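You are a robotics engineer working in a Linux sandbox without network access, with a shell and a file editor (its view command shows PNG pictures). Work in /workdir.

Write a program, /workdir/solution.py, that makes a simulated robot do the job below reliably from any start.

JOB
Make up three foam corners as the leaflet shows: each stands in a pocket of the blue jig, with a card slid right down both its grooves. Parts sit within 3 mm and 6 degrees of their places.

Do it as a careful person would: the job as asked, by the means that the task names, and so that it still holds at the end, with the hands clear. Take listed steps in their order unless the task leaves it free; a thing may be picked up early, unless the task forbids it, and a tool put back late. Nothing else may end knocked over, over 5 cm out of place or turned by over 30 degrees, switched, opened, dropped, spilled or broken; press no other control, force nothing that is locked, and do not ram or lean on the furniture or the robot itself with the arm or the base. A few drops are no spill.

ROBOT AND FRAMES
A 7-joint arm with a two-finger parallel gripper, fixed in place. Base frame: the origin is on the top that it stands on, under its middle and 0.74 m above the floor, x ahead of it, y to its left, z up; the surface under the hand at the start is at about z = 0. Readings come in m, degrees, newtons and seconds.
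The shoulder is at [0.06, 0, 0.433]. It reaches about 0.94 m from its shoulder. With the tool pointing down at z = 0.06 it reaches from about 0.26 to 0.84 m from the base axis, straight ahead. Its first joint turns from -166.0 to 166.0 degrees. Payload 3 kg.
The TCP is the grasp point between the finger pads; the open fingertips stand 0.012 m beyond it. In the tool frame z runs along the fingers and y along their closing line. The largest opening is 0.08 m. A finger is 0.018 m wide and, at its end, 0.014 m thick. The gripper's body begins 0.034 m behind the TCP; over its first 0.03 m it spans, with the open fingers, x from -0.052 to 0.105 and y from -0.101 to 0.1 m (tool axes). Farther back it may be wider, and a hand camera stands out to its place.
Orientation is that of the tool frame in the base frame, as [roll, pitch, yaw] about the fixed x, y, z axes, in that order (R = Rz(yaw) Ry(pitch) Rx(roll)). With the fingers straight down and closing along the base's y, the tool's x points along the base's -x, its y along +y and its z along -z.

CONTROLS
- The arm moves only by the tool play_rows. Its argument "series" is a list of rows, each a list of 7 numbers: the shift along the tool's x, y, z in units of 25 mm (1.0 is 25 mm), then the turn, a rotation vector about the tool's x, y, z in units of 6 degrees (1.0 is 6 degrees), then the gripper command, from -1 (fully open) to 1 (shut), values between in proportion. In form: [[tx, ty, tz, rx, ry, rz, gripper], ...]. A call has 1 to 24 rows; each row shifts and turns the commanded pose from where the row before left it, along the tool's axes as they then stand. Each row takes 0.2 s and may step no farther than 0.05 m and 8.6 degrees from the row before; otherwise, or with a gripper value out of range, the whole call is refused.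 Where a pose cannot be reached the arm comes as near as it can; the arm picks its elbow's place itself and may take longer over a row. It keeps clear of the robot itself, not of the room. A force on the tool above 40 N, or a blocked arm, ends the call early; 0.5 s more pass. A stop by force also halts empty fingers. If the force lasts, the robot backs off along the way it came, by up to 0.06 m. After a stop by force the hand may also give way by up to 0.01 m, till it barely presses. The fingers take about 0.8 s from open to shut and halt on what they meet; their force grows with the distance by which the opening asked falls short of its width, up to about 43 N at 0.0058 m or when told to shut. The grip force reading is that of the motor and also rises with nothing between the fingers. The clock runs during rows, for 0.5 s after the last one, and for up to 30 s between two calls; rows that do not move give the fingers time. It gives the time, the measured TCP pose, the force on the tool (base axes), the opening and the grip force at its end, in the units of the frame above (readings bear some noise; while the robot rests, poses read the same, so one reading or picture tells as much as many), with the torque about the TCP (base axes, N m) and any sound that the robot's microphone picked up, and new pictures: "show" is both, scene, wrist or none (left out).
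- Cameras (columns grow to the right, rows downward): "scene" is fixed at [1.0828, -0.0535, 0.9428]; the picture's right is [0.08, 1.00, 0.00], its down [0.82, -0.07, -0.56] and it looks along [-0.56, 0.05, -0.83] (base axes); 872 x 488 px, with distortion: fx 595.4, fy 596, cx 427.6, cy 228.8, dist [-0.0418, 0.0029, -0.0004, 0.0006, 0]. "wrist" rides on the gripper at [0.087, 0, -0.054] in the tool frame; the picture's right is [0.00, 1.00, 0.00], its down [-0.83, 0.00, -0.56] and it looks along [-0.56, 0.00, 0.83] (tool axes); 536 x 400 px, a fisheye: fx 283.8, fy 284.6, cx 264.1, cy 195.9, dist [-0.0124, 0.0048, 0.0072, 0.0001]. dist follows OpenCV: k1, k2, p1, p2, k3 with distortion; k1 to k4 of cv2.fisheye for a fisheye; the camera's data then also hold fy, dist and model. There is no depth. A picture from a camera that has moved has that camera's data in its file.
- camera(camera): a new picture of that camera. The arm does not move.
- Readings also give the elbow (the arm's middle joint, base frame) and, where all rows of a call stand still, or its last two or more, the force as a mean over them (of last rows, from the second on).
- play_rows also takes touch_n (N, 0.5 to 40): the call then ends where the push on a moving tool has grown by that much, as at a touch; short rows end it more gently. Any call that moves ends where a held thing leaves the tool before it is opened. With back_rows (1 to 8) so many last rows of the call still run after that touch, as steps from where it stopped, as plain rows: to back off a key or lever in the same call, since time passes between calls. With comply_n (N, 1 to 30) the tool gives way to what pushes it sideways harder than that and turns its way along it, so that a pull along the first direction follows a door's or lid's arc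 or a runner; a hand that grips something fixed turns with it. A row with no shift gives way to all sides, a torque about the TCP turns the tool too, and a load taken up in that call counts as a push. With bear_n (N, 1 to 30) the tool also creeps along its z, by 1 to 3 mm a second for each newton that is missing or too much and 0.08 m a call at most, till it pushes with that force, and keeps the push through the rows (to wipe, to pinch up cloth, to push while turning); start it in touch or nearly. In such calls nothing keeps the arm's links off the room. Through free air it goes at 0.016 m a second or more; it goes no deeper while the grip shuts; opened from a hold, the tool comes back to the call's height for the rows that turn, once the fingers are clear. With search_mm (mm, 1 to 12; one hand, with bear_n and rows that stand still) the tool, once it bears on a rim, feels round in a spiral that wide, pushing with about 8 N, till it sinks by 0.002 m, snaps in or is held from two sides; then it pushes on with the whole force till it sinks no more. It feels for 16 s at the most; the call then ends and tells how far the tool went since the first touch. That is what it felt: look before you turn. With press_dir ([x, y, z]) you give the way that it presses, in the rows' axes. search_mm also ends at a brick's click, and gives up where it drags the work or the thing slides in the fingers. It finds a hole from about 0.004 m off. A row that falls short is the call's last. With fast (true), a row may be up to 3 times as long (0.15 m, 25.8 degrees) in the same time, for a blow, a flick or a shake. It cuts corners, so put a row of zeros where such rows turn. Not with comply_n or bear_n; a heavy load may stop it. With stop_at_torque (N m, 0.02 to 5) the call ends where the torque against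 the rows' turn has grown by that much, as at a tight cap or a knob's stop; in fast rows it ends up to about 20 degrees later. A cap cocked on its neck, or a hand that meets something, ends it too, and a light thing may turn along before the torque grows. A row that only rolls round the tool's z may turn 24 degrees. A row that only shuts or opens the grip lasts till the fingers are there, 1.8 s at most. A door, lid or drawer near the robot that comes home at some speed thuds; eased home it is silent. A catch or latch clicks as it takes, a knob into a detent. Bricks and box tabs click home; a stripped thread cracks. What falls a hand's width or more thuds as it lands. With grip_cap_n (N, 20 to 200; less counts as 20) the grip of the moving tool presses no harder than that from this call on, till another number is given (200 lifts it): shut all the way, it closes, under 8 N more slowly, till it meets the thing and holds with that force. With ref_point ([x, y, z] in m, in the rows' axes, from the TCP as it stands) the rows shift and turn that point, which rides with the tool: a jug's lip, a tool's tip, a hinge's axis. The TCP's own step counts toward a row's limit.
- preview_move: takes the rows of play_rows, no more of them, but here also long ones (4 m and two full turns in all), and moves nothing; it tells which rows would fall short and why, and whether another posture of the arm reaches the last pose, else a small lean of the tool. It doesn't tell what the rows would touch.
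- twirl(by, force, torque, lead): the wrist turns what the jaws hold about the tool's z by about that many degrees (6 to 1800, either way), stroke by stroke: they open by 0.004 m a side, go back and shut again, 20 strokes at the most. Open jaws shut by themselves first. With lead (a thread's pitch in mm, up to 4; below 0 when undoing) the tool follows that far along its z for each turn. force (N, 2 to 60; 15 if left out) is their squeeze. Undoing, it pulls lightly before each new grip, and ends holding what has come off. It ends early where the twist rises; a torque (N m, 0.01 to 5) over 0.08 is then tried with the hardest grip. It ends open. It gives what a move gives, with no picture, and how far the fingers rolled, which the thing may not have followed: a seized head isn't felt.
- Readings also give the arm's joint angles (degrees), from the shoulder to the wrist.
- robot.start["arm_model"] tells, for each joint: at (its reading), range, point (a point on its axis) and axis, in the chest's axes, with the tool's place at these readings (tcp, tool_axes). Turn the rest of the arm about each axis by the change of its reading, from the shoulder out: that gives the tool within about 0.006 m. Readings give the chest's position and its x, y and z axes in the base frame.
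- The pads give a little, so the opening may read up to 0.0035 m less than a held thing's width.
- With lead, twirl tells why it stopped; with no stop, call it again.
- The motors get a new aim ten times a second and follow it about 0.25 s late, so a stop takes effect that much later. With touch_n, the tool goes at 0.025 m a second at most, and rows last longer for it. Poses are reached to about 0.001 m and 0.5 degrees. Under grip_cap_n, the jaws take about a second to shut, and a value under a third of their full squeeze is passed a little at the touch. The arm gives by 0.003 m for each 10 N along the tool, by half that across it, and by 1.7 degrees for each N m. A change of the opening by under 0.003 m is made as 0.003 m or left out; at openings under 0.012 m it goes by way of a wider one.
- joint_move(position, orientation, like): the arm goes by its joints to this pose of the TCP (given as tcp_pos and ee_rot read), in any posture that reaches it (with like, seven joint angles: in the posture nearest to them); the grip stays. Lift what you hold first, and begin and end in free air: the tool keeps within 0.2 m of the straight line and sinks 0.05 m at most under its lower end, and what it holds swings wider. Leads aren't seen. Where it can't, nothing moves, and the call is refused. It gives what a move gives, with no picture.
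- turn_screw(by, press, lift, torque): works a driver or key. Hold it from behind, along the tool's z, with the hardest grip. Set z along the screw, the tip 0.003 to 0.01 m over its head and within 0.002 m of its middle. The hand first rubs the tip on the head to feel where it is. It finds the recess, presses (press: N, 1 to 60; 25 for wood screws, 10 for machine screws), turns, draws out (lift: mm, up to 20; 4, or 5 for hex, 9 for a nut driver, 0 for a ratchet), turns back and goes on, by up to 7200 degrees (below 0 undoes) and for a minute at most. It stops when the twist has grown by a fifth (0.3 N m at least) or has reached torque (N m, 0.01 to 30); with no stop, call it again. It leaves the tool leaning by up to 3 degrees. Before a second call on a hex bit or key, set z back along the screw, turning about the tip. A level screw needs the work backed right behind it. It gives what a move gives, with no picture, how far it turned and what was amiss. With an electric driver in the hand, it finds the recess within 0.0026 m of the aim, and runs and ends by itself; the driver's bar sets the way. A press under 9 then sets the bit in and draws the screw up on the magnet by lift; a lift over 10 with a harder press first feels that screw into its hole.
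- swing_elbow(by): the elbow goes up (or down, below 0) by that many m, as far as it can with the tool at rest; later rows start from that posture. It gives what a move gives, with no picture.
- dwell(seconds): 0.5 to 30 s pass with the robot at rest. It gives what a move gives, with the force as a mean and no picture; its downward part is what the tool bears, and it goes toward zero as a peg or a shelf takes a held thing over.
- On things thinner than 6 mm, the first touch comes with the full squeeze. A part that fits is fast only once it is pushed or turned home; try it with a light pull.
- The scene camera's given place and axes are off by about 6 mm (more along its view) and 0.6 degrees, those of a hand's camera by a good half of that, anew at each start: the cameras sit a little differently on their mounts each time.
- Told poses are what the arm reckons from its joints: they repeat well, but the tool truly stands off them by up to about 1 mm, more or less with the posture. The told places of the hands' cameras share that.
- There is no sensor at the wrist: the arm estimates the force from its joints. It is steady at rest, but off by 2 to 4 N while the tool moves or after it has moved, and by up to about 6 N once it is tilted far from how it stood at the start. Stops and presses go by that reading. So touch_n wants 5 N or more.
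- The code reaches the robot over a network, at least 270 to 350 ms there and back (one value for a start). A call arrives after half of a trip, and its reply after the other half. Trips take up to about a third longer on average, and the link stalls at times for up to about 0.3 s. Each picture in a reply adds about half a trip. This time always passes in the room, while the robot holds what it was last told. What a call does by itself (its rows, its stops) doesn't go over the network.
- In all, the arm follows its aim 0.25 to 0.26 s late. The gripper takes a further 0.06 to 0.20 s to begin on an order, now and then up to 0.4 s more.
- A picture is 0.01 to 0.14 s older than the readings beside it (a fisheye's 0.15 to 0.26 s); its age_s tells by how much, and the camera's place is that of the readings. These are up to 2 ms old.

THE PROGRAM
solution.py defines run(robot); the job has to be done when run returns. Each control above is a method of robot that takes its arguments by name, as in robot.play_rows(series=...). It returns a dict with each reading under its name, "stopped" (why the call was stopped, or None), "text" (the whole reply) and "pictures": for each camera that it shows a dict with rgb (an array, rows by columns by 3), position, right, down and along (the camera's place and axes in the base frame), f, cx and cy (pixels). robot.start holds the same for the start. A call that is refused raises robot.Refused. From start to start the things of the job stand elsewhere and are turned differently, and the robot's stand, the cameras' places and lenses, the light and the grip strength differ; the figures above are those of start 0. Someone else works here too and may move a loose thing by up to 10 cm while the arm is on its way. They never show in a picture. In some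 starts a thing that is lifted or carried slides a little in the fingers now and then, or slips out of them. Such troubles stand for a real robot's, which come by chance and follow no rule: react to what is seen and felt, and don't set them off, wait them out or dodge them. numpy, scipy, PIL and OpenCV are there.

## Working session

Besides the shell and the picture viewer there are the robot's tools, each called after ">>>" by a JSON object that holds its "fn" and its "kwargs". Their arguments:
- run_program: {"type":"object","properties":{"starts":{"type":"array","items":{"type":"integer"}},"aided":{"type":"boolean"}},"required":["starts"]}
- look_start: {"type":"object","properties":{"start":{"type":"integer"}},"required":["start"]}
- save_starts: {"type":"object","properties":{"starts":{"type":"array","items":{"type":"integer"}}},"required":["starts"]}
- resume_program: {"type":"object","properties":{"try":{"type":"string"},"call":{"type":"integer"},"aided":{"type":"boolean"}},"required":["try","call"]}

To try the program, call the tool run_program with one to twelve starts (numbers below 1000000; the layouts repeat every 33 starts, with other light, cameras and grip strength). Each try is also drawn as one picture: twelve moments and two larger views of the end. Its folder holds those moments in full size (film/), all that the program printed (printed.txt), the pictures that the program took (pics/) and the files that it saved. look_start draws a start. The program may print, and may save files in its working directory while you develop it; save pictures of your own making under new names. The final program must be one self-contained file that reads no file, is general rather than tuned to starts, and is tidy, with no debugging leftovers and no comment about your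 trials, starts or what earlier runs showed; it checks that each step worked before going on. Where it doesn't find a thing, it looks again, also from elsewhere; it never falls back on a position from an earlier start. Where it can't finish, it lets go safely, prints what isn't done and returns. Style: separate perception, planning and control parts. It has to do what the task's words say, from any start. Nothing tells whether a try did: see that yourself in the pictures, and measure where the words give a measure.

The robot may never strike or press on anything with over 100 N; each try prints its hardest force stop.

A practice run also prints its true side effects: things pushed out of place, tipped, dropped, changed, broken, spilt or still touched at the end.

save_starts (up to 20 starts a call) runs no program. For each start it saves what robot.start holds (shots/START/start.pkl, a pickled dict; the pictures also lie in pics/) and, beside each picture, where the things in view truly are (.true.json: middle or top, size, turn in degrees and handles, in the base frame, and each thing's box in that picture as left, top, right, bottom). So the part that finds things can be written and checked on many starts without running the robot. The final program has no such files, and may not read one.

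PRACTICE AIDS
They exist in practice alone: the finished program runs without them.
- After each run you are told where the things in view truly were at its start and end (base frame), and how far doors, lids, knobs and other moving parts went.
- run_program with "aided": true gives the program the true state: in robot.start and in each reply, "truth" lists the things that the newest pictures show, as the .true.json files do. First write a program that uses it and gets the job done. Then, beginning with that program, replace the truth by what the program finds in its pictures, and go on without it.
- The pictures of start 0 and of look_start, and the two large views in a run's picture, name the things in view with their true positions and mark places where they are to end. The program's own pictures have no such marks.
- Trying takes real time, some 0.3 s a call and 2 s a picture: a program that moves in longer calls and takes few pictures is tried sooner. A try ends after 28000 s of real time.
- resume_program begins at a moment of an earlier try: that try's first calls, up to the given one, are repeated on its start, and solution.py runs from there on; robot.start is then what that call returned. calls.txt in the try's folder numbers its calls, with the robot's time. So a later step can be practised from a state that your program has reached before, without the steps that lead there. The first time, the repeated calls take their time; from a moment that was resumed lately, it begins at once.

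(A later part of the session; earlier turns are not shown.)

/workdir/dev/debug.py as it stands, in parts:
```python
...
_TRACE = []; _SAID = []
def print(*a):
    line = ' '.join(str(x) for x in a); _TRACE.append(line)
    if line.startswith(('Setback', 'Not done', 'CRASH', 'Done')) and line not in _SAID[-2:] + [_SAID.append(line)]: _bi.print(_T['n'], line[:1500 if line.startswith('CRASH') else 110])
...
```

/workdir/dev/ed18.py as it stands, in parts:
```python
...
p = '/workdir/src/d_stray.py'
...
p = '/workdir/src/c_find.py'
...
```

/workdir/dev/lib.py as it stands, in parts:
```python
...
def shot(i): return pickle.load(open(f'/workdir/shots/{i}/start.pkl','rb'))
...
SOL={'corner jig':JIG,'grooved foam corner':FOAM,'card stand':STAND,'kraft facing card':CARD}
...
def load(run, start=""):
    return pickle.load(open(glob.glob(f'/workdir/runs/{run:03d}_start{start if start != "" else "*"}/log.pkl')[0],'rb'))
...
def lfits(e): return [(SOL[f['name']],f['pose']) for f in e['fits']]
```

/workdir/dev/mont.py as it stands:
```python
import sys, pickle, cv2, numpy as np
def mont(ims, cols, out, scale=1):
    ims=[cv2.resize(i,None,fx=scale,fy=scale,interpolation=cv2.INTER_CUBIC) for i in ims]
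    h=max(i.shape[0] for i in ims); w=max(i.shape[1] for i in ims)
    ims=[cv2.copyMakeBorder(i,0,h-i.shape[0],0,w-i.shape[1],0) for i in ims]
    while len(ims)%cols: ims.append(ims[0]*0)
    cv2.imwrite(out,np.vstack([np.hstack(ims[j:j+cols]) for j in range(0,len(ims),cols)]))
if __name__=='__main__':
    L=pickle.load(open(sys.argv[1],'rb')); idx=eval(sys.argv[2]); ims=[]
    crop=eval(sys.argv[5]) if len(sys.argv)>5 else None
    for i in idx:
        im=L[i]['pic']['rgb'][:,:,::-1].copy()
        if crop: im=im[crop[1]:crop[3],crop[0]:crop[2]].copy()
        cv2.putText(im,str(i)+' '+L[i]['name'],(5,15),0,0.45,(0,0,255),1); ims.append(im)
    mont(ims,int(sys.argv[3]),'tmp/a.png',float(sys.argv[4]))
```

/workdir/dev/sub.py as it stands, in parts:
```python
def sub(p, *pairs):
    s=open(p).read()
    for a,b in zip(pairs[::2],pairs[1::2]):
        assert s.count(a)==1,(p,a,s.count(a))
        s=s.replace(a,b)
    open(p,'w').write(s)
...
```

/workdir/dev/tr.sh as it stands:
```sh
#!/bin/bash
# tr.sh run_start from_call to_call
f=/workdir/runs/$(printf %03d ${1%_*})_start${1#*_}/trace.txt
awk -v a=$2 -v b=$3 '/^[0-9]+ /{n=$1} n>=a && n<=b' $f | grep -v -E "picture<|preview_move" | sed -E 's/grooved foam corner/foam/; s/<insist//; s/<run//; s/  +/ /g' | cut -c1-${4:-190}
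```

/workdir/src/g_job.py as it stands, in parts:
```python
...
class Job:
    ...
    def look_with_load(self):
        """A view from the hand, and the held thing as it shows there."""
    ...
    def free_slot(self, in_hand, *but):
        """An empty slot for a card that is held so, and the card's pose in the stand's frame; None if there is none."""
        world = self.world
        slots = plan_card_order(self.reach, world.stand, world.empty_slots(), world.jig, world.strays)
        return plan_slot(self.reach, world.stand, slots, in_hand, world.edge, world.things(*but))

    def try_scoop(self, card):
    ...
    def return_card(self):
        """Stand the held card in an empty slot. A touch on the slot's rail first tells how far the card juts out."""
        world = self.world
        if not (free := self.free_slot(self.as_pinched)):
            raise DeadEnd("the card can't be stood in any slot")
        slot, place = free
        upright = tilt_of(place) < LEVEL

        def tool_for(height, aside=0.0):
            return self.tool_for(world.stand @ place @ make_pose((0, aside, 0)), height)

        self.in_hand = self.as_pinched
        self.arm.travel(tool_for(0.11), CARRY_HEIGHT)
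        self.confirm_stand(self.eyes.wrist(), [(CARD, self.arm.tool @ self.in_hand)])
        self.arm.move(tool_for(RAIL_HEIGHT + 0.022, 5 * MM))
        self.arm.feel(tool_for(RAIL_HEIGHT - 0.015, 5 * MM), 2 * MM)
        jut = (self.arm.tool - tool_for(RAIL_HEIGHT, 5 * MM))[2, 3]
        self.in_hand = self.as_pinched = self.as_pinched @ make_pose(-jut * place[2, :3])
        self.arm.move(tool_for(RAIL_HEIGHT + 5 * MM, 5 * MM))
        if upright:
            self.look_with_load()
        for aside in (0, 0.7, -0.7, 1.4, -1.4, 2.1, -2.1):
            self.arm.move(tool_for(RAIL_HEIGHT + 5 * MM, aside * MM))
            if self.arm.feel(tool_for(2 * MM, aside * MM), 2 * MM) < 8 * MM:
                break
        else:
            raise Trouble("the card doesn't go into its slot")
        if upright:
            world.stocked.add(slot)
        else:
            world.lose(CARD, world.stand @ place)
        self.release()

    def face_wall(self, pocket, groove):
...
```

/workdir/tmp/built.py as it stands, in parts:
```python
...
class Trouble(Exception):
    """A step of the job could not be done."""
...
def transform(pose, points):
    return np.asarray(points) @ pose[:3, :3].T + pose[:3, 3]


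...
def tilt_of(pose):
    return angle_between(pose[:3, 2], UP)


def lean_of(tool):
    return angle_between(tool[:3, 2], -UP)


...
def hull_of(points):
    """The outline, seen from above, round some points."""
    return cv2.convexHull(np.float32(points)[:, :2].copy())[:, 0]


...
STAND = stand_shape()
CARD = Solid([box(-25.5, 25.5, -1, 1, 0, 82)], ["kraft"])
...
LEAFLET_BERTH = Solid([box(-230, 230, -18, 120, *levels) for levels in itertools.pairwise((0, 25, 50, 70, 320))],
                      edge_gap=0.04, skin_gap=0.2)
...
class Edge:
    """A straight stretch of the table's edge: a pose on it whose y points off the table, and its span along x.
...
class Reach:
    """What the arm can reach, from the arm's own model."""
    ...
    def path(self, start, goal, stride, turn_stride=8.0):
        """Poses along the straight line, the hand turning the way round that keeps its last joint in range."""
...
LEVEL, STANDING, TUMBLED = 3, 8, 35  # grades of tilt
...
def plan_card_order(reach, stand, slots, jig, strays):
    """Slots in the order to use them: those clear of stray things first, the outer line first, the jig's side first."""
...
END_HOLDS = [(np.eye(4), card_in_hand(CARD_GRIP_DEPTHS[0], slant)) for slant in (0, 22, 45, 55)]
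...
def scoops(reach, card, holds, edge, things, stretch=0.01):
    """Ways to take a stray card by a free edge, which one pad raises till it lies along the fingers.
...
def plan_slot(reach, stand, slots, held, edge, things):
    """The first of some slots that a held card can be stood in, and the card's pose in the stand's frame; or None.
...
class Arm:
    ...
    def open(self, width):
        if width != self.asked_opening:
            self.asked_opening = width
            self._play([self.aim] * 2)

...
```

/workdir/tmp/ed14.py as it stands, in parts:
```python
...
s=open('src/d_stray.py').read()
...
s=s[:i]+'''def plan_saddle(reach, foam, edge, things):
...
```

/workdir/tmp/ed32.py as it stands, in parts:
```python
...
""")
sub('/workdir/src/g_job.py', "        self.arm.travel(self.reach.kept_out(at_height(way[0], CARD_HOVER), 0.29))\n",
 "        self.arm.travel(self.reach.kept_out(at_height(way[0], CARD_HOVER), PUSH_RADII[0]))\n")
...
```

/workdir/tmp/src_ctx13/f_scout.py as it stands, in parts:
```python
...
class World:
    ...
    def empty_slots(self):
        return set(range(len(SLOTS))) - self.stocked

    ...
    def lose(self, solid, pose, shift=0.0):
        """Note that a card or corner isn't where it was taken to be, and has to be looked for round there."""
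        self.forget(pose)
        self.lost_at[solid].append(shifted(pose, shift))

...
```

View /workdir/tmp/a.png

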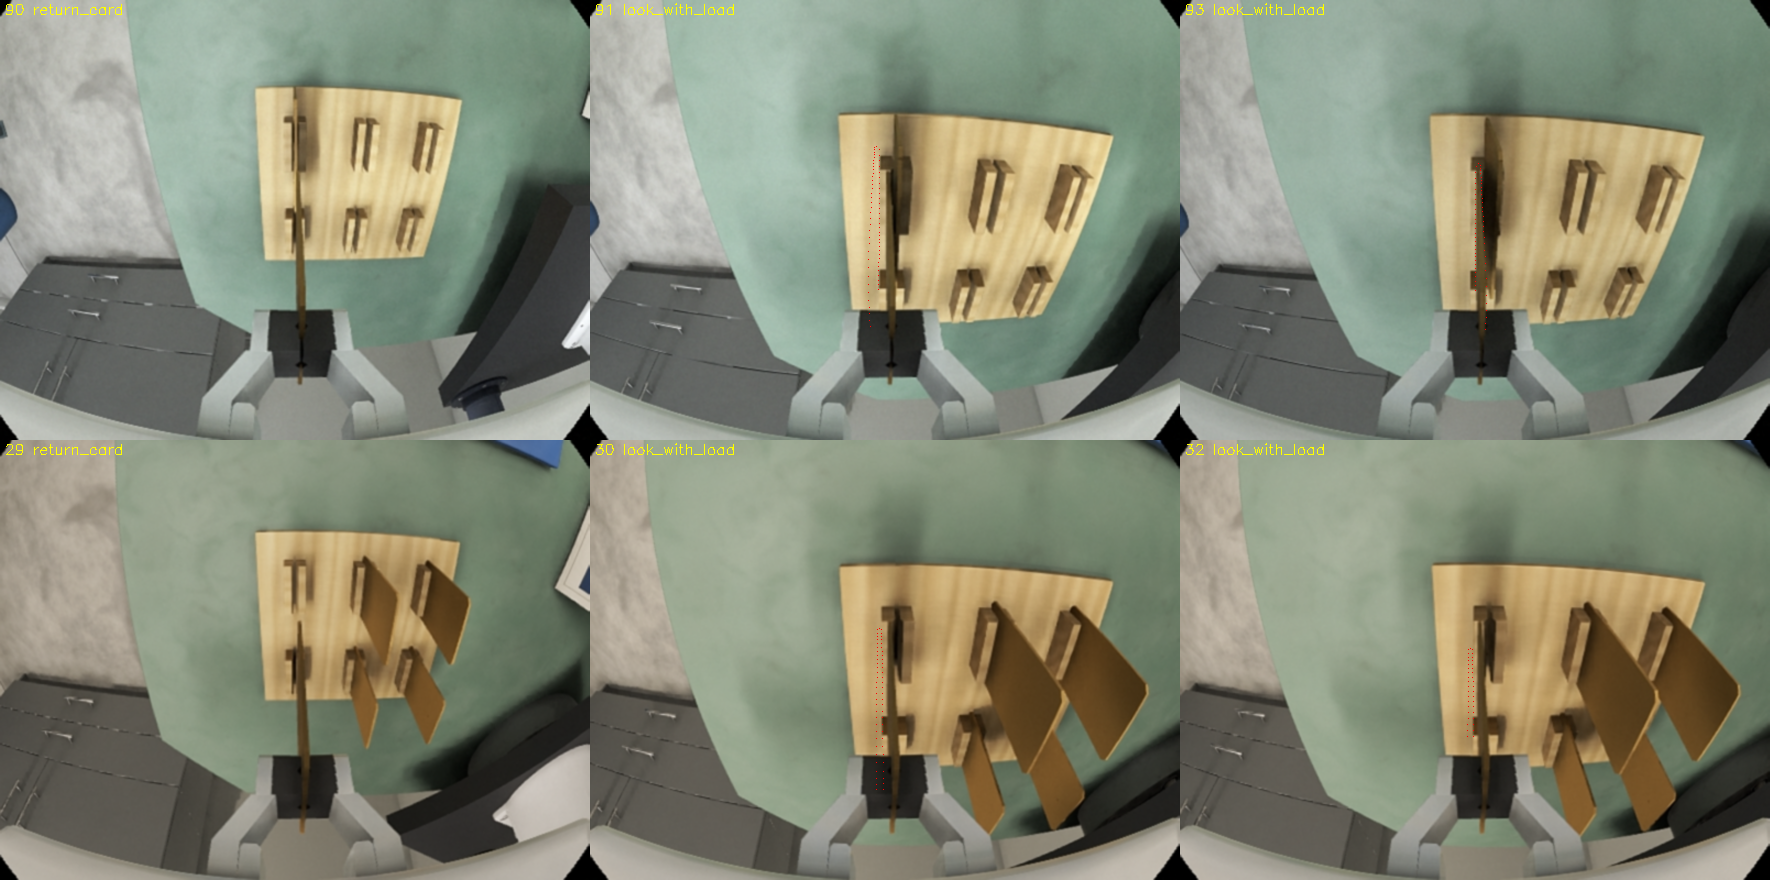

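```bash
cd /workdir; sed -n '1,/^class Scout/p' src/f_scout.py; sed -n '/    def find_astray/,/^    def inspect/p' src/f_scout.py
```

```text
# ======================================================================================
# Tracking
# ======================================================================================

STRAY_VIEW_HEIGHT = {CARD: 0.21, FOAM: 0.27}
PLACE_TOLERANCE, TURN_TOLERANCE, HEIGHT_TOLERANCE = 2.0 * MM, 3.5, 2.5 * MM  # a little tighter than the job's


class World:
    """What is known of where the things are."""

    def __init__(self):
        self.jig = self.stand = self.stand_home = self.edge = None
        self.obstacles = []  # things that only have to be kept clear of
        self.loose = []  # poses of the corners that stand ready
        self.vacated = []  # poses from which corners were taken
        self.seated = {}  # the pose of the corner in each filled pocket
        self.stocked = set(range(len(SLOTS)))  # slots that hold a card
        self.faced = set()  # pairs (pocket, groove) that hold a card
        self.strays = []  # fallen parts that have been found
        self.lost_at = {FOAM: [], CARD: []}  # where such parts were last known to be

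    def things(self, *but):
        """The known things as (shape, pose), without those at the given poses."""
        things = [(JIG, self.jig), (STAND, self.stand)]
        things += [(FOAM, pose) for pose in [*self.loose, *self.seated.values()]]
        things += [(CARD, self.seated[pocket] @ GROOVES[groove]) for pocket, groove in self.faced]
        things += self.strays + self.obstacles
        things += [] if self.stand is None else cards_in(self.stand, self.stocked)
        return [(solid, pose) for solid, pose in things if pose is not None and all(pose is not b for b in but)]

    def apart_from_stand(self):
        """The known things without the stand and the cards."""
        return [thing for thing in self.things(self.stand) if thing[0] is not CARD]

    def jig_load(self):
        return [(FOAM, POCKETS[pocket]) for pocket in self.seated]

    def empty_slots(self):
        return set(range(len(SLOTS))) - self.stocked

    def astray(self, solid):
        """How many cards or corners are neither in the jig nor ready to be picked up."""
        if solid is CARD:
            return len(SLOTS) - len(self.stocked) - len(self.faced)
        return len(POCKETS) - len(self.loose) - len(self.seated)

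    def lying(self, solid):
        return [pose for other, pose in self.strays if other is solid]

    def missing(self, solid):
        """Whether such a part is astray and hasn't been found."""
        return self.astray(solid) > len(self.lying(solid))

    def note(self, solid, pose):
        """Remember where a card or corner lies that is in neither the jig nor the stand."""
        if solid is FOAM and tilt_of(pose) < STANDING:
            self.loose.append(pose)
        else:
            self.strays.append((solid, pose))
            self.lost_at[solid].append(pose)

    def forget(self, pose):
        self.loose = [other for other in self.loose if other is not pose]
        self.strays = [stray for stray in self.strays if stray[1] is not pose]

    def lose(self, solid, pose, shift=0.0):
        """Note that a card or corner isn't where it was taken to be, and has to be looked for round there."""
        self.forget(pose)
        self.lost_at[solid].append(shifted(pose, shift))

    def places_to_search(self, solid):
        """Places that lie well apart: where such a thing was lost, the latest first, and then the landmarks."""
        places = []
        for place in [*self.lost_at[solid][::-1], self.stand, *self.seated.values(), *self.landmarks()]:
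            if all(np.linalg.norm((place - other)[:2, 3]) > 0.12 for other in places):
                places.append(place)
        return places

    def faced_at(self, pocket):
        return {pair for pair in self.faced if pair[0] == pocket}

    def seat(self, pocket):
        return self.jig @ POCKETS[pocket]

    def landmarks(self):
        return [pose for pose in (self.jig, self.stand, *self.loose, *self.vacated) if pose is not None]


class Scout:
    def find_astray(self, solid, place):
        """Look round a place, from more and more sides, for a stray card or corner; None if none shows."""
        world, views = self.world, []
        place = level_pose(*transform(place, solid.middle)[:2], 0.02)
        nearness = 0.03 if world.missing(solid) else 0.25
        known = [(np.linalg.norm((transform(pose, solid.middle) - place[:3, 3])[:2]), pose)
                 for pose in world.lying(solid)]
        for distance, pose in sorted(known, key=lambda pair: pair[0])[:1]:
            if distance < nearness:
                world.forget(pose)
        for swing in (0, 80, -80, 160, -130, 40):
            views.append(self.look_at(place, swing, STRAY_VIEW_HEIGHT[solid]))
            if len(views) == 3:
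                self.review(views, place)
            if len(views) >= 3:
                pose, merit = find_stray(views, solid, around(place, 0.2), world.things())
                if merit > (CERTAIN if solid is FOAM else SURE):
                    break
                if merit > POSSIBLE:
                    place = level_pose(*transform(pose, solid.middle)[:2], 0.02)
        if merit < LIKELY:
            return None
        world.note(solid, pose)
        world.edge = world.edge.extended(views, pose, world.things())
        return pose

    def confirm(self, view, solid, pose, doubt, held=(), least=LIKELY):
        """The pose of a known thing as a view shows it; None if it isn't there."""
        others, guess = [*self.world.things(pose), *held], pose if solid is FOAM else levelled(pose)
        stages = [(doubt, slide_ranges(2 * doubt[0] / MM, 4)), (doubt * [3, 3, 1, 1, 1, 3], slide_ranges(24, 11, 2.2))]
        pose, merit = locate_by_stages(view, solid, guess, stages, CLEAR, others)
        return pose if merit > least else None

    def inspect(self, pocket):
```

```bash
cd /workdir; dev/tr.sh 56_9 905 1000 170 | grep -v "feel<return\|move<return\|look_at\|VIEW" | head -50; cat > tmp/t.py <<'EOF'
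exec(open('/workdir/dev/lib.py').read())
L = load(56, 9); R = Reach(shot(9))
_, _, ed, things = [e['plan'] for e in L if 'plan' in e][-1]
edge = Edge.__new__(Edge); edge.__dict__.update(ed); edge.outline = hull_of(edge.outline)
things = [(SOL[n] if n else LEAFLET_BERTH, p) for n, p in things]
print([(len(s.prisms), (p[:3, 3] * 1e3).round()) for s, p in things])
stand = next(p for s, p in things if s is STAND); things = [t for t in things if not (t[0] is CARD and t[1][0, 3] < .25)]
for i in (122, 132, 142, 152):
    card = lfits(L[i])[-1][1]
    print(i, (transform(card, CARD.middle) * 1e3).round(), np.round(card[:3, :3], 2).tolist())
    for way, held in scoops(R, card, END_HOLDS, edge, things):
        print('   END', round(lean_of(way[-1])), plan_slot(R, stand, range(6), held, edge, things) is not None)
EOF
python3 tmp/t.py
```

```text
 locate corner jig (386.8 332.1 -0.5 y91.8 t0.1) merit 0.98 moved [-0.8 -0.6 -0.5] [ 0. 0.1 -0. ] err [-0.2 -0.9 -0.5] -0.2
 locate foam (386.8 448.6 13.5 y91.9 t0.1) merit 0.85 moved [-0.2 0.1 0.1] [-0. 0. 0.] err [-0.2 -0.3 -0.5] -0.1
 OFFSET 2 [ 0.4 -0.6 0.1] [-0. 0. 0.] {}
 stray None 3 [([154, 394, 31], 90), ([662, 254, 7], 90)]
Done card v4/122 0.89 [155. 394. 29.] t90 n87 
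Done SIDE
Done scoop lean 3 slant 90
918 1775s open<scoop_card<try_scoop n2 p[ -0.8 595.5 210. ] r[-179.9, -3.9, 77.6] w27.5 F[-0.2, -0.7, -2.1] q[ 72 28 23 119 -22 33 -146] stops so far: 1, the hardest at 4
919 1779s move<travel<scoop_card n15 p[154.8 396.3 77.4] r[176.8, -0.3, 0.5] w27.5 F[-1.7, 0.2, -0.8] q[ 72 30 2 147 -18 7 -90] stops so far: 1, the hardest at 40 N
920 1782s feel<scoop_card<try_scoop n8 p[154.2 395. 46. ] r[176.8, -0.3, 0.5] w27.5 F[0.3, 1.8, -0.4] q[ 74 36 0 144 -19 3 -88] stops so far: 1, the hardest at 40 N
921 1783s pinch<take<pinch_card n2 p[154.6 394.5 46.3] r[176.8, -0.3, 0.5] w1.5 F[0.2, 2.8, -0.5] q[ 74 36 0 145 -19 3 -88] stops so far: 1, the hardest at 40 N
922 1784s move<scoop_card<try_scoop n3 p[154.5 396.3 71.1] r[176.8, -0.4, 0.6] w1.5 F[-0.2, -0.7, -0.3] q[ 72 31 1 146 -19 6 -89] stops so far: 1, the hardest at 40 N
923 1786s move<scoop_card<try_scoop n5 p[154.5 395.7 177.4] r[176.8, -0.3, 0.5] w1.5 F[-0.3, 0.0, -0.6] q[ 64 10 11 152 -9 21 -97] stops so far: 1, the hardest at 40 N
924 1788s move<travel<return_card n7 p[166.4 393.1 158.5] r[179.9, 0.0, 0.6] w1.5 F[-1.2, -1.2, -1.3] q[ 62 14 10 154 -11 13 -98] stops so far: 1, the hardest at 40 N
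 locate card stand (125.6 337.1 -0.0 y-179.4 t0.0) merit 0.85 moved [-0.2 0.1 -0. ] [-0. -0. 0.1] err [-0.4 -0.9 -0. ] 0.6
933 1804s open<release<return_card n2 p[167.1 392.6 48. ] r[179.9, 0.0, 0.5] w10.5 F[0.1, 1.0, 0.1] q[ 72 36 -1 146 -15 -2 -93] stops so far: 1, the hardest at 40 N
934 1806s move<release<return_card n3 p[167. 392. 93.2] r[179.9, -0.1, 0.5] w10.5 F[-0.5, 1.3, -0.4] q[ 69 27 2 150 -16 4 -94] stops so far: 1, the hardest at 40 N
 locate card stand (125.4 337.0 -0.5 y-179.5 t0.0) merit 0.84 moved [ 0.2 0.1 -0.5] [ 0. -0. -0.] err [-0.6 -0. -0.5] 0.5
 stray None 3 [([167, 393, 31], 90), ([662, 254, 7], 90)]
 stray None 4 [([167, 393, 31], 90), ([662, 254, 7], 90)]
 stray None 5 [([167, 393, 31], 90), ([662, 254, 7], 90)]
 stray None 6 [([167, 393, 31], 90), ([662, 254, 7], 90)]
 locate card stand (126.0 337.0 -0.4 y-179.6 t0.0) merit 0.84 moved [-0.6 -0. -0.4] [ 0. -0. -0.1] err [ 0. 0. -0.4] 0.4
Done card v3/132 0.93 [167. 393. 26.] t90 n90 [([167, 393, 31], 90), ([662, 254, 7], 90)]
Done SIDE
Done scoop lean 0 slant 90
959 1869s open<scoop_card<try_scoop n2 p[-28.4 375.6 209.8] r[-179.8, -4.0, -140.0] w28.5 F[1.1, 1.4, 0.1] q[ 77 1 26 157 7 24 56] stops so far: 1, the hardest at 40 N
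960 1875s move<travel<scoop_card n24 p[167. 392.8 72.1] r[179.9, 0.5, 0.9] w28.5 F[0.3, 1.0, 0.7] q[ 68 31 2 148 -21 2 -90] stops so far: 1, the hardest at 40 N
961 1877s feel<scoop_card<try_scoop n8 p[166.7 393. 42.7] r[179.9, 0.4, 0.9] w28.5 F[-0.8, 0.0, 1.0] q[ 71 37 0 145 -21 -2 -90] stops so far: 1, the hardest at 40 N
962 1879s pinch<take<pinch_card n2 p[166.7 393. 42.8] r[179.9, 0.4, 0.9] w1.5 F[-0.7, 0.1, 1.0] q[ 71 37 0 145 -21 -2 -90] stops so far: 1, the hardest at 40 N
963 1880s move<scoop_card<try_scoop n3 p[167.3 393.1 67.4] r[179.9, 0.4, 0.9] w1.5 F[2.4, 0.1, -1.8] q[ 70 32 1 148 -18 1 -93] stops so far: 1, the hardest at 40 N
964 1882s move<scoop_card<try_scoop n5 p[166.6 392.5 177.7] r[179.9, 0.4, 0.9] w1.5 F[-1.6, 0.0, -1.7] q[ 56 10 17 154 -9 17 -100] stops so far: 1, the hardest at 40 N
965 1884s move<travel<return_card n7 p[167.6 392.2 158.2] r[-180.0, 0.0, 0.5] w1.5 F[-0.4, 0.7, 0.6] q[ 56 14 15 153 -16 14 -94] stops so far: 1, the hardest at 40 N
 locate card stand (125.7 336.8 -0.2 y-179.4 t0.0) merit 0.77 moved [ 0.3 0.2 -0.2] [0. 0. 0.1] err [-0.3 -1.2 -0.2] 0.6
 locate card stand (125.7 336.8 -0.2 y-179.4 t0.0) merit 0.77 moved [ 0.3 0.2 -0.2] [0. 0. 0.1] err [-0.3 -1.2 -0.2] 0.6
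974 1901s open<release<return_card n2 p[167. 392.1 45.5] r[-180.0, 0.0, 0.5] w10.5 F[-0.7, -0.2, -0.1] q[ 71 36 -1 145 -24 -2 -86] stops so far: 1, the hardest at 40 N
975 1902s move<release<return_card n3 p[167.1 392. 89.9] r[-180.0, 0.0, 0.5] w10.5 F[-0.9, 1.4, -1.6] q[ 66 28 3 149 -24 4 -87] stops so far: 1, the hardest at 40 N
 locate card stand (125.3 335.9 -0.4 y-179.6 t0.0) merit 0.84 moved [ 0.4 0.9 -0.4] [ 0. -0. -0.1] err [-0.7 -1.1 -0.4] 0.4
 stray None 3 [([167, 392, 31], 90), ([662, 254, 7], 90)]
 stray None 4 [([167, 392, 31], 90), ([662, 254, 7], 90)]
 stray None 5 [([167, 392, 31], 90), ([662, 254, 7], 90)]
 stray None 6 [([167, 392, 31], 90), ([662, 254, 7], 90)]
 locate card stand (125.4 336.3 -0.5 y-179.6 t0.0) merit 0.85 moved [-0.1 -0.4 -0.5] [ 0. -0. 0.] err [-0.6 -0.7 -0.5] 0.4
Done card v3/142 0.86 [166. 391. 30.] t90 n87 
[(10, array([387., 332.,  -0.])), (13, array([125., 331.,  -0.])), (9, array([392., 223.,  14.])), (9, array([389., 336.,  14.])), (9, array([387., 449.,  13.])), (1, array([405., 201.,  31.])), (1, array([366., 348.,  32.])), (1, array([402., 314.,  32.])), (1, array([370., 234.,  32.])), (4, array([412.,  95.,   1.]))]
122 [155. 394.  29.] [[-0.0, 0.01, 1.0], [0.06, -1.0, 0.01], [1.0, 0.06, 0.0]]
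   END 35 True
132 [167. 393.  26.] [[-0.01, -0.02, 1.0], [-0.01, 1.0, 0.02], [-1.0, -0.0, -0.01]]
   END 35 True
142 [166. 391.  30.] [[-0.0, 0.02, -1.0], [0.05, -1.0, -0.02], [-1.0, -0.05, -0.0]]
   END 35 True
152 [167. 390.  30.] [[0.0, 0.01, 1.0], [-0.04, -1.0, 0.01], [1.0, -0.04, -0.0]]
   END 35 True
```

```bash
cd /workdir; grep -E "^(916|917|957|958|1001|1002) " runs/056_start9/trace.txt | cut -c1-700; grep -E "^(916|957)\b" runs/056_start9/calls.txt | cut -c1-300; grep -n -A3 "preview" dev/debug.py | head -20
```

```text
916 preview_move would fall short: row 10, 11 (row 10: the arm would meet the robot's body; short by 0.004 m and 4.0 degrees; another posture of the arm reaches the last pose)
917 preview_move every row is in reach
957 preview_move would fall short: row 2, 3 (row 2: the arm would meet the robot's body; short by 0.012 m and 4.0 degrees; another posture of the arm reaches the last pose)
958 preview_move every row is in reach
1001 preview_move would fall short: row 2, 3 (row 2: the arm would meet the robot's body; short by 0.029 m and 10.0 degrees; another posture of the arm reaches the last pose)
1002 preview_move every row is in reach
916 1771.0 s swing_elbow
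957 1864.1 s play_rows
```

```bash
cd /workdir; cat > tmp/ed33.py <<'EOF'
import sys; sys.path.insert(0, '/workdir/dev')
from sub import *
sub('/workdir/src/f_scout.py', "        self.faced = set()  # pairs", "        self.awkward = []  # slots, once for each time that a card couldn't be stood upright in them\n        self.faced = set()  # pairs")
P = '/workdir/src/g_job.py'
sub(P, """        slots = plan_card_order(self.reach, world.stand, world.empty_slots(), world.jig, world.strays)
        return plan_slot(""", """        slots = plan_card_order(self.reach, world.stand, world.empty_slots(), world.jig, world.strays)
        slots.sort(key=world.awkward.count)
        return plan_slot(""",
"""        slot, place = free
        upright = tilt_of(place) < LEVEL
""", """        slot, place = free
""", """        if upright:
            self.look_with_load()
        for aside in (0, 0.7, -0.7, 1.4, -1.4, 2.1, -2.1):
""", """        for aside in (0, 0.7, -0.7, 1.4, -1.4, 2.1, -2.1):
""", """        else:
            raise Trouble("the card doesn't go into its slot")
        if upright:
            world.stocked.add(slot)
        else:
            world.lose(CARD, world.stand @ place)
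""", """        else:
            world.awkward.append(slot)
            raise Trouble("the card doesn't go into its slot")
        if tilt_of(place) < LEVEL:
            world.stocked.add(slot)
        else:
            world.awkward.append(slot)
            world.lose(CARD, world.stand @ place)
""")
EOF
python3 tmp/ed33.py; sed -n '/def return_card/,/def face_wall/p' src/g_job.py; for d in runs/05[2-6]_*; do awk '/feel<return_card/{n++} /open<release<return_card/{printf "%d ", n; n=0}' $d/trace.txt; done; echo; grep -h -B3 "held card" runs/05[2-6]_*/trace.txt | grep -A3 "move<return_card" | grep "held card" | awk '{$1=$1};1' | cut -c1-80 | head -50
```

```text
    def return_card(self):
        """Stand the held card in an empty slot. A touch on the slot's rail first tells how far the card juts out."""
        world = self.world
        if not (free := self.free_slot(self.as_pinched)):
            raise DeadEnd("the card can't be stood in any slot")
        slot, place = free

        def tool_for(height, aside=0.0):
            return self.tool_for(world.stand @ place @ make_pose((0, aside, 0)), height)

        self.in_hand = self.as_pinched
        self.arm.travel(tool_for(0.11), CARRY_HEIGHT)
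        self.confirm_stand(self.eyes.wrist(), [(CARD, self.arm.tool @ self.in_hand)])
        self.arm.move(tool_for(RAIL_HEIGHT + 0.022, 5 * MM))
        self.arm.feel(tool_for(RAIL_HEIGHT - 0.015, 5 * MM), 2 * MM)
        jut = (self.arm.tool - tool_for(RAIL_HEIGHT, 5 * MM))[2, 3]
        self.in_hand = self.as_pinched = self.as_pinched @ make_pose(-jut * place[2, :3])
        self.arm.move(tool_for(RAIL_HEIGHT + 5 * MM, 5 * MM))
        for aside in (0, 0.7, -0.7, 1.4, -1.4, 2.1, -2.1):
            self.arm.move(tool_for(RAIL_HEIGHT + 5 * MM, aside * MM))
            if self.arm.feel(tool_for(2 * MM, aside * MM), 2 * MM) < 8 * MM:
                break
        else:
            world.awkward.append(slot)
            raise Trouble("the card doesn't go into its slot")
        if tilt_of(place) < LEVEL:
            world.stocked.add(slot)
        else:
            world.awkward.append(slot)
            world.lose(CARD, world.stand @ place)
        self.release()

    def face_wall(self, pocket, groove):
4 4 4 4 4 4 4 39 4 4 4 4 4 4 4 4 4 4 4 4 4 19 21 4 4 4 4 4 4 4 4 4 45 4 4 292 4 4 4 4 4 4 4 
held card None err [ 1.2 -0.2 0.2] 0.0
held card None err [-0.3 -0.4 0. ] 0.2
held card moved [-3. -0.6 -0.5] [0. 0. 0.] err [-3.4 -1.4 -0.6] -0.2
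held card None err [ 2. 0.8 -1. ] -0.4
held card None err [-1.1 0.2 -0.9] 0.8
held card None err [-0.3 -0.8 -1.5] 0.3
held card None err [-0.5 0.2 -0.4] 0.0
held card moved [-1.2 3.6 -0. ] [0. 0. 0.] err [-1.3 4.1 0. ] -0.5
held card moved [-0.6 3.4 0. ] [0. 0. 0.] err [ 0.5 3.2 -0.4] 0.2
held card None err [ 4.2 -0.8 -0.9] 0.4
held card None err [ 3.7 1.2 -0.4] 0.1
held card None err [-12.4 -2.3 0.1] 0.5
held card None err [-0.3 -0.5 0.1] -0.1
held card None err [-0.8 0.6 0.2] -0.1
held card None err [ 2.2 0.8 -0.1] -0.1
held card None err [ 1.3 1.2 -0.4] 0.5
held card None err [-0.5 0.4 0. ] -0.2
held card None err [-0.3 0.1 -0.3] 0.2
held card None err [ 0.6 0.1 -0.1] -0.2
held card None err [-0.3 -0.8 -0.3] 0.0
held card None err [-0.2 0.2 -0.2] 0.3
held card None err [-0.3 0.3 -0.2] -0.2
held card moved [-7.2 3.5 1.6] [0. 0. 0.] err [-10.6 3.8 -0.8] -0.0
held card moved [-7.1 3.4 1.7] [0. 0. 0.] err [-6.5 2.8 0.4] -0.3
held card moved [-1.3 0.7 -0.7] [0. 0. 0.]
held card None
held card None err [-0.1 0.4 -0. ] -0.2
held card None err [-0.7 0.1 -0.5] -0.3
held card None err [-13.4 13. 0.3] -0.0
held card None err [ 1.3 1.1 -0.4] 0.0
held card None err [ 1.7 1.2 -0.4] 0.4
held card moved [-5.7 3.9 1.5] [0. 0. 0.] err [-1.5 6.6 1.4] 0.3
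held card moved [-14.7 3.6 4.3] [0. 0. 0.] err [-8.3 12.4 4.5] -0.3
held card None err [ 0.9 -0.9 -1.2] 0.2
held card moved [ 8.4 5.3 -1.5] [0. 0. 0.] err [ 9.3 4.3 -2.6] -0.3
held card None err [-0.4 -0.1 -0.5] 0.5
held card moved [ 8.4 5.5 -1.5] [0. 0. 0.] err [ 7.9 5.1 -2.4] 0.1
held card None err [-0.5 -0.3 -0.5] 0.0
held card moved [ 7.8 5.3 -1.4] [0. 0. 0.] err [ 7. 4.5 -1.5] -0.1
held card None err [-0.7 -0. -0.9] -0.5
held card None err [-1. -0.6 -0.1] -0.5
held card None err [-1. -0.4 -0.5] -0.1
held card None err [-1. -0.5 0.4] 0.3
held card None err [-1.1 -0.3 -0.2] 0.2
held card None err [-0.3 0.1 -0.4] 0.0
held card None err [-1.1 -0.1 -0.5] -0.5
```

```bash
cd /workdir; python3 - <<'EOF'
s=open('dev/debug.py').read()
i=s.find('def print'); print(s[i:i+700] if i>=0 else 'no print')
EOF
(cat src/*.py dev/debug.py dev/inject.py; echo "_INJ = dict(kind='card', which=(1,5), rows=(8,17))") > solution.py; python3 -m py_compile solution.py
```

```text
def print(*a):
    line = ' '.join(str(x) for x in a); _TRACE.append(line)
    if line.startswith(('Setback', 'Not done', 'CRASH', 'Done')) and line not in _SAID[-2:] + [_SAID.append(line)]: _bi.print(_T['n'], line[:1500 if line.startswith('CRASH') else 110])
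_LOG = []; _T = {'truth': None, 'n': 0, 'time': 0}
_NAMES = {id(JIG): 'corner jig', id(FOAM): 'grooved foam corner', id(STAND): 'card stand', id(CARD): 'kraft facing card'}
def _pp(p): return '(%.1f %.1f %.1f y%.1f t%.1f)' % (*(p[:3, 3] * 1e3), yaw_of(p), angle_between(p[:3, 2], UP))
def _vs(solid, pose):
    ts = [t for t in (_T['truth'] or []) if t['name'] == _NAMES.get(id(solid))]
    if not ts: return ''
    c = transform(pose, soli
```

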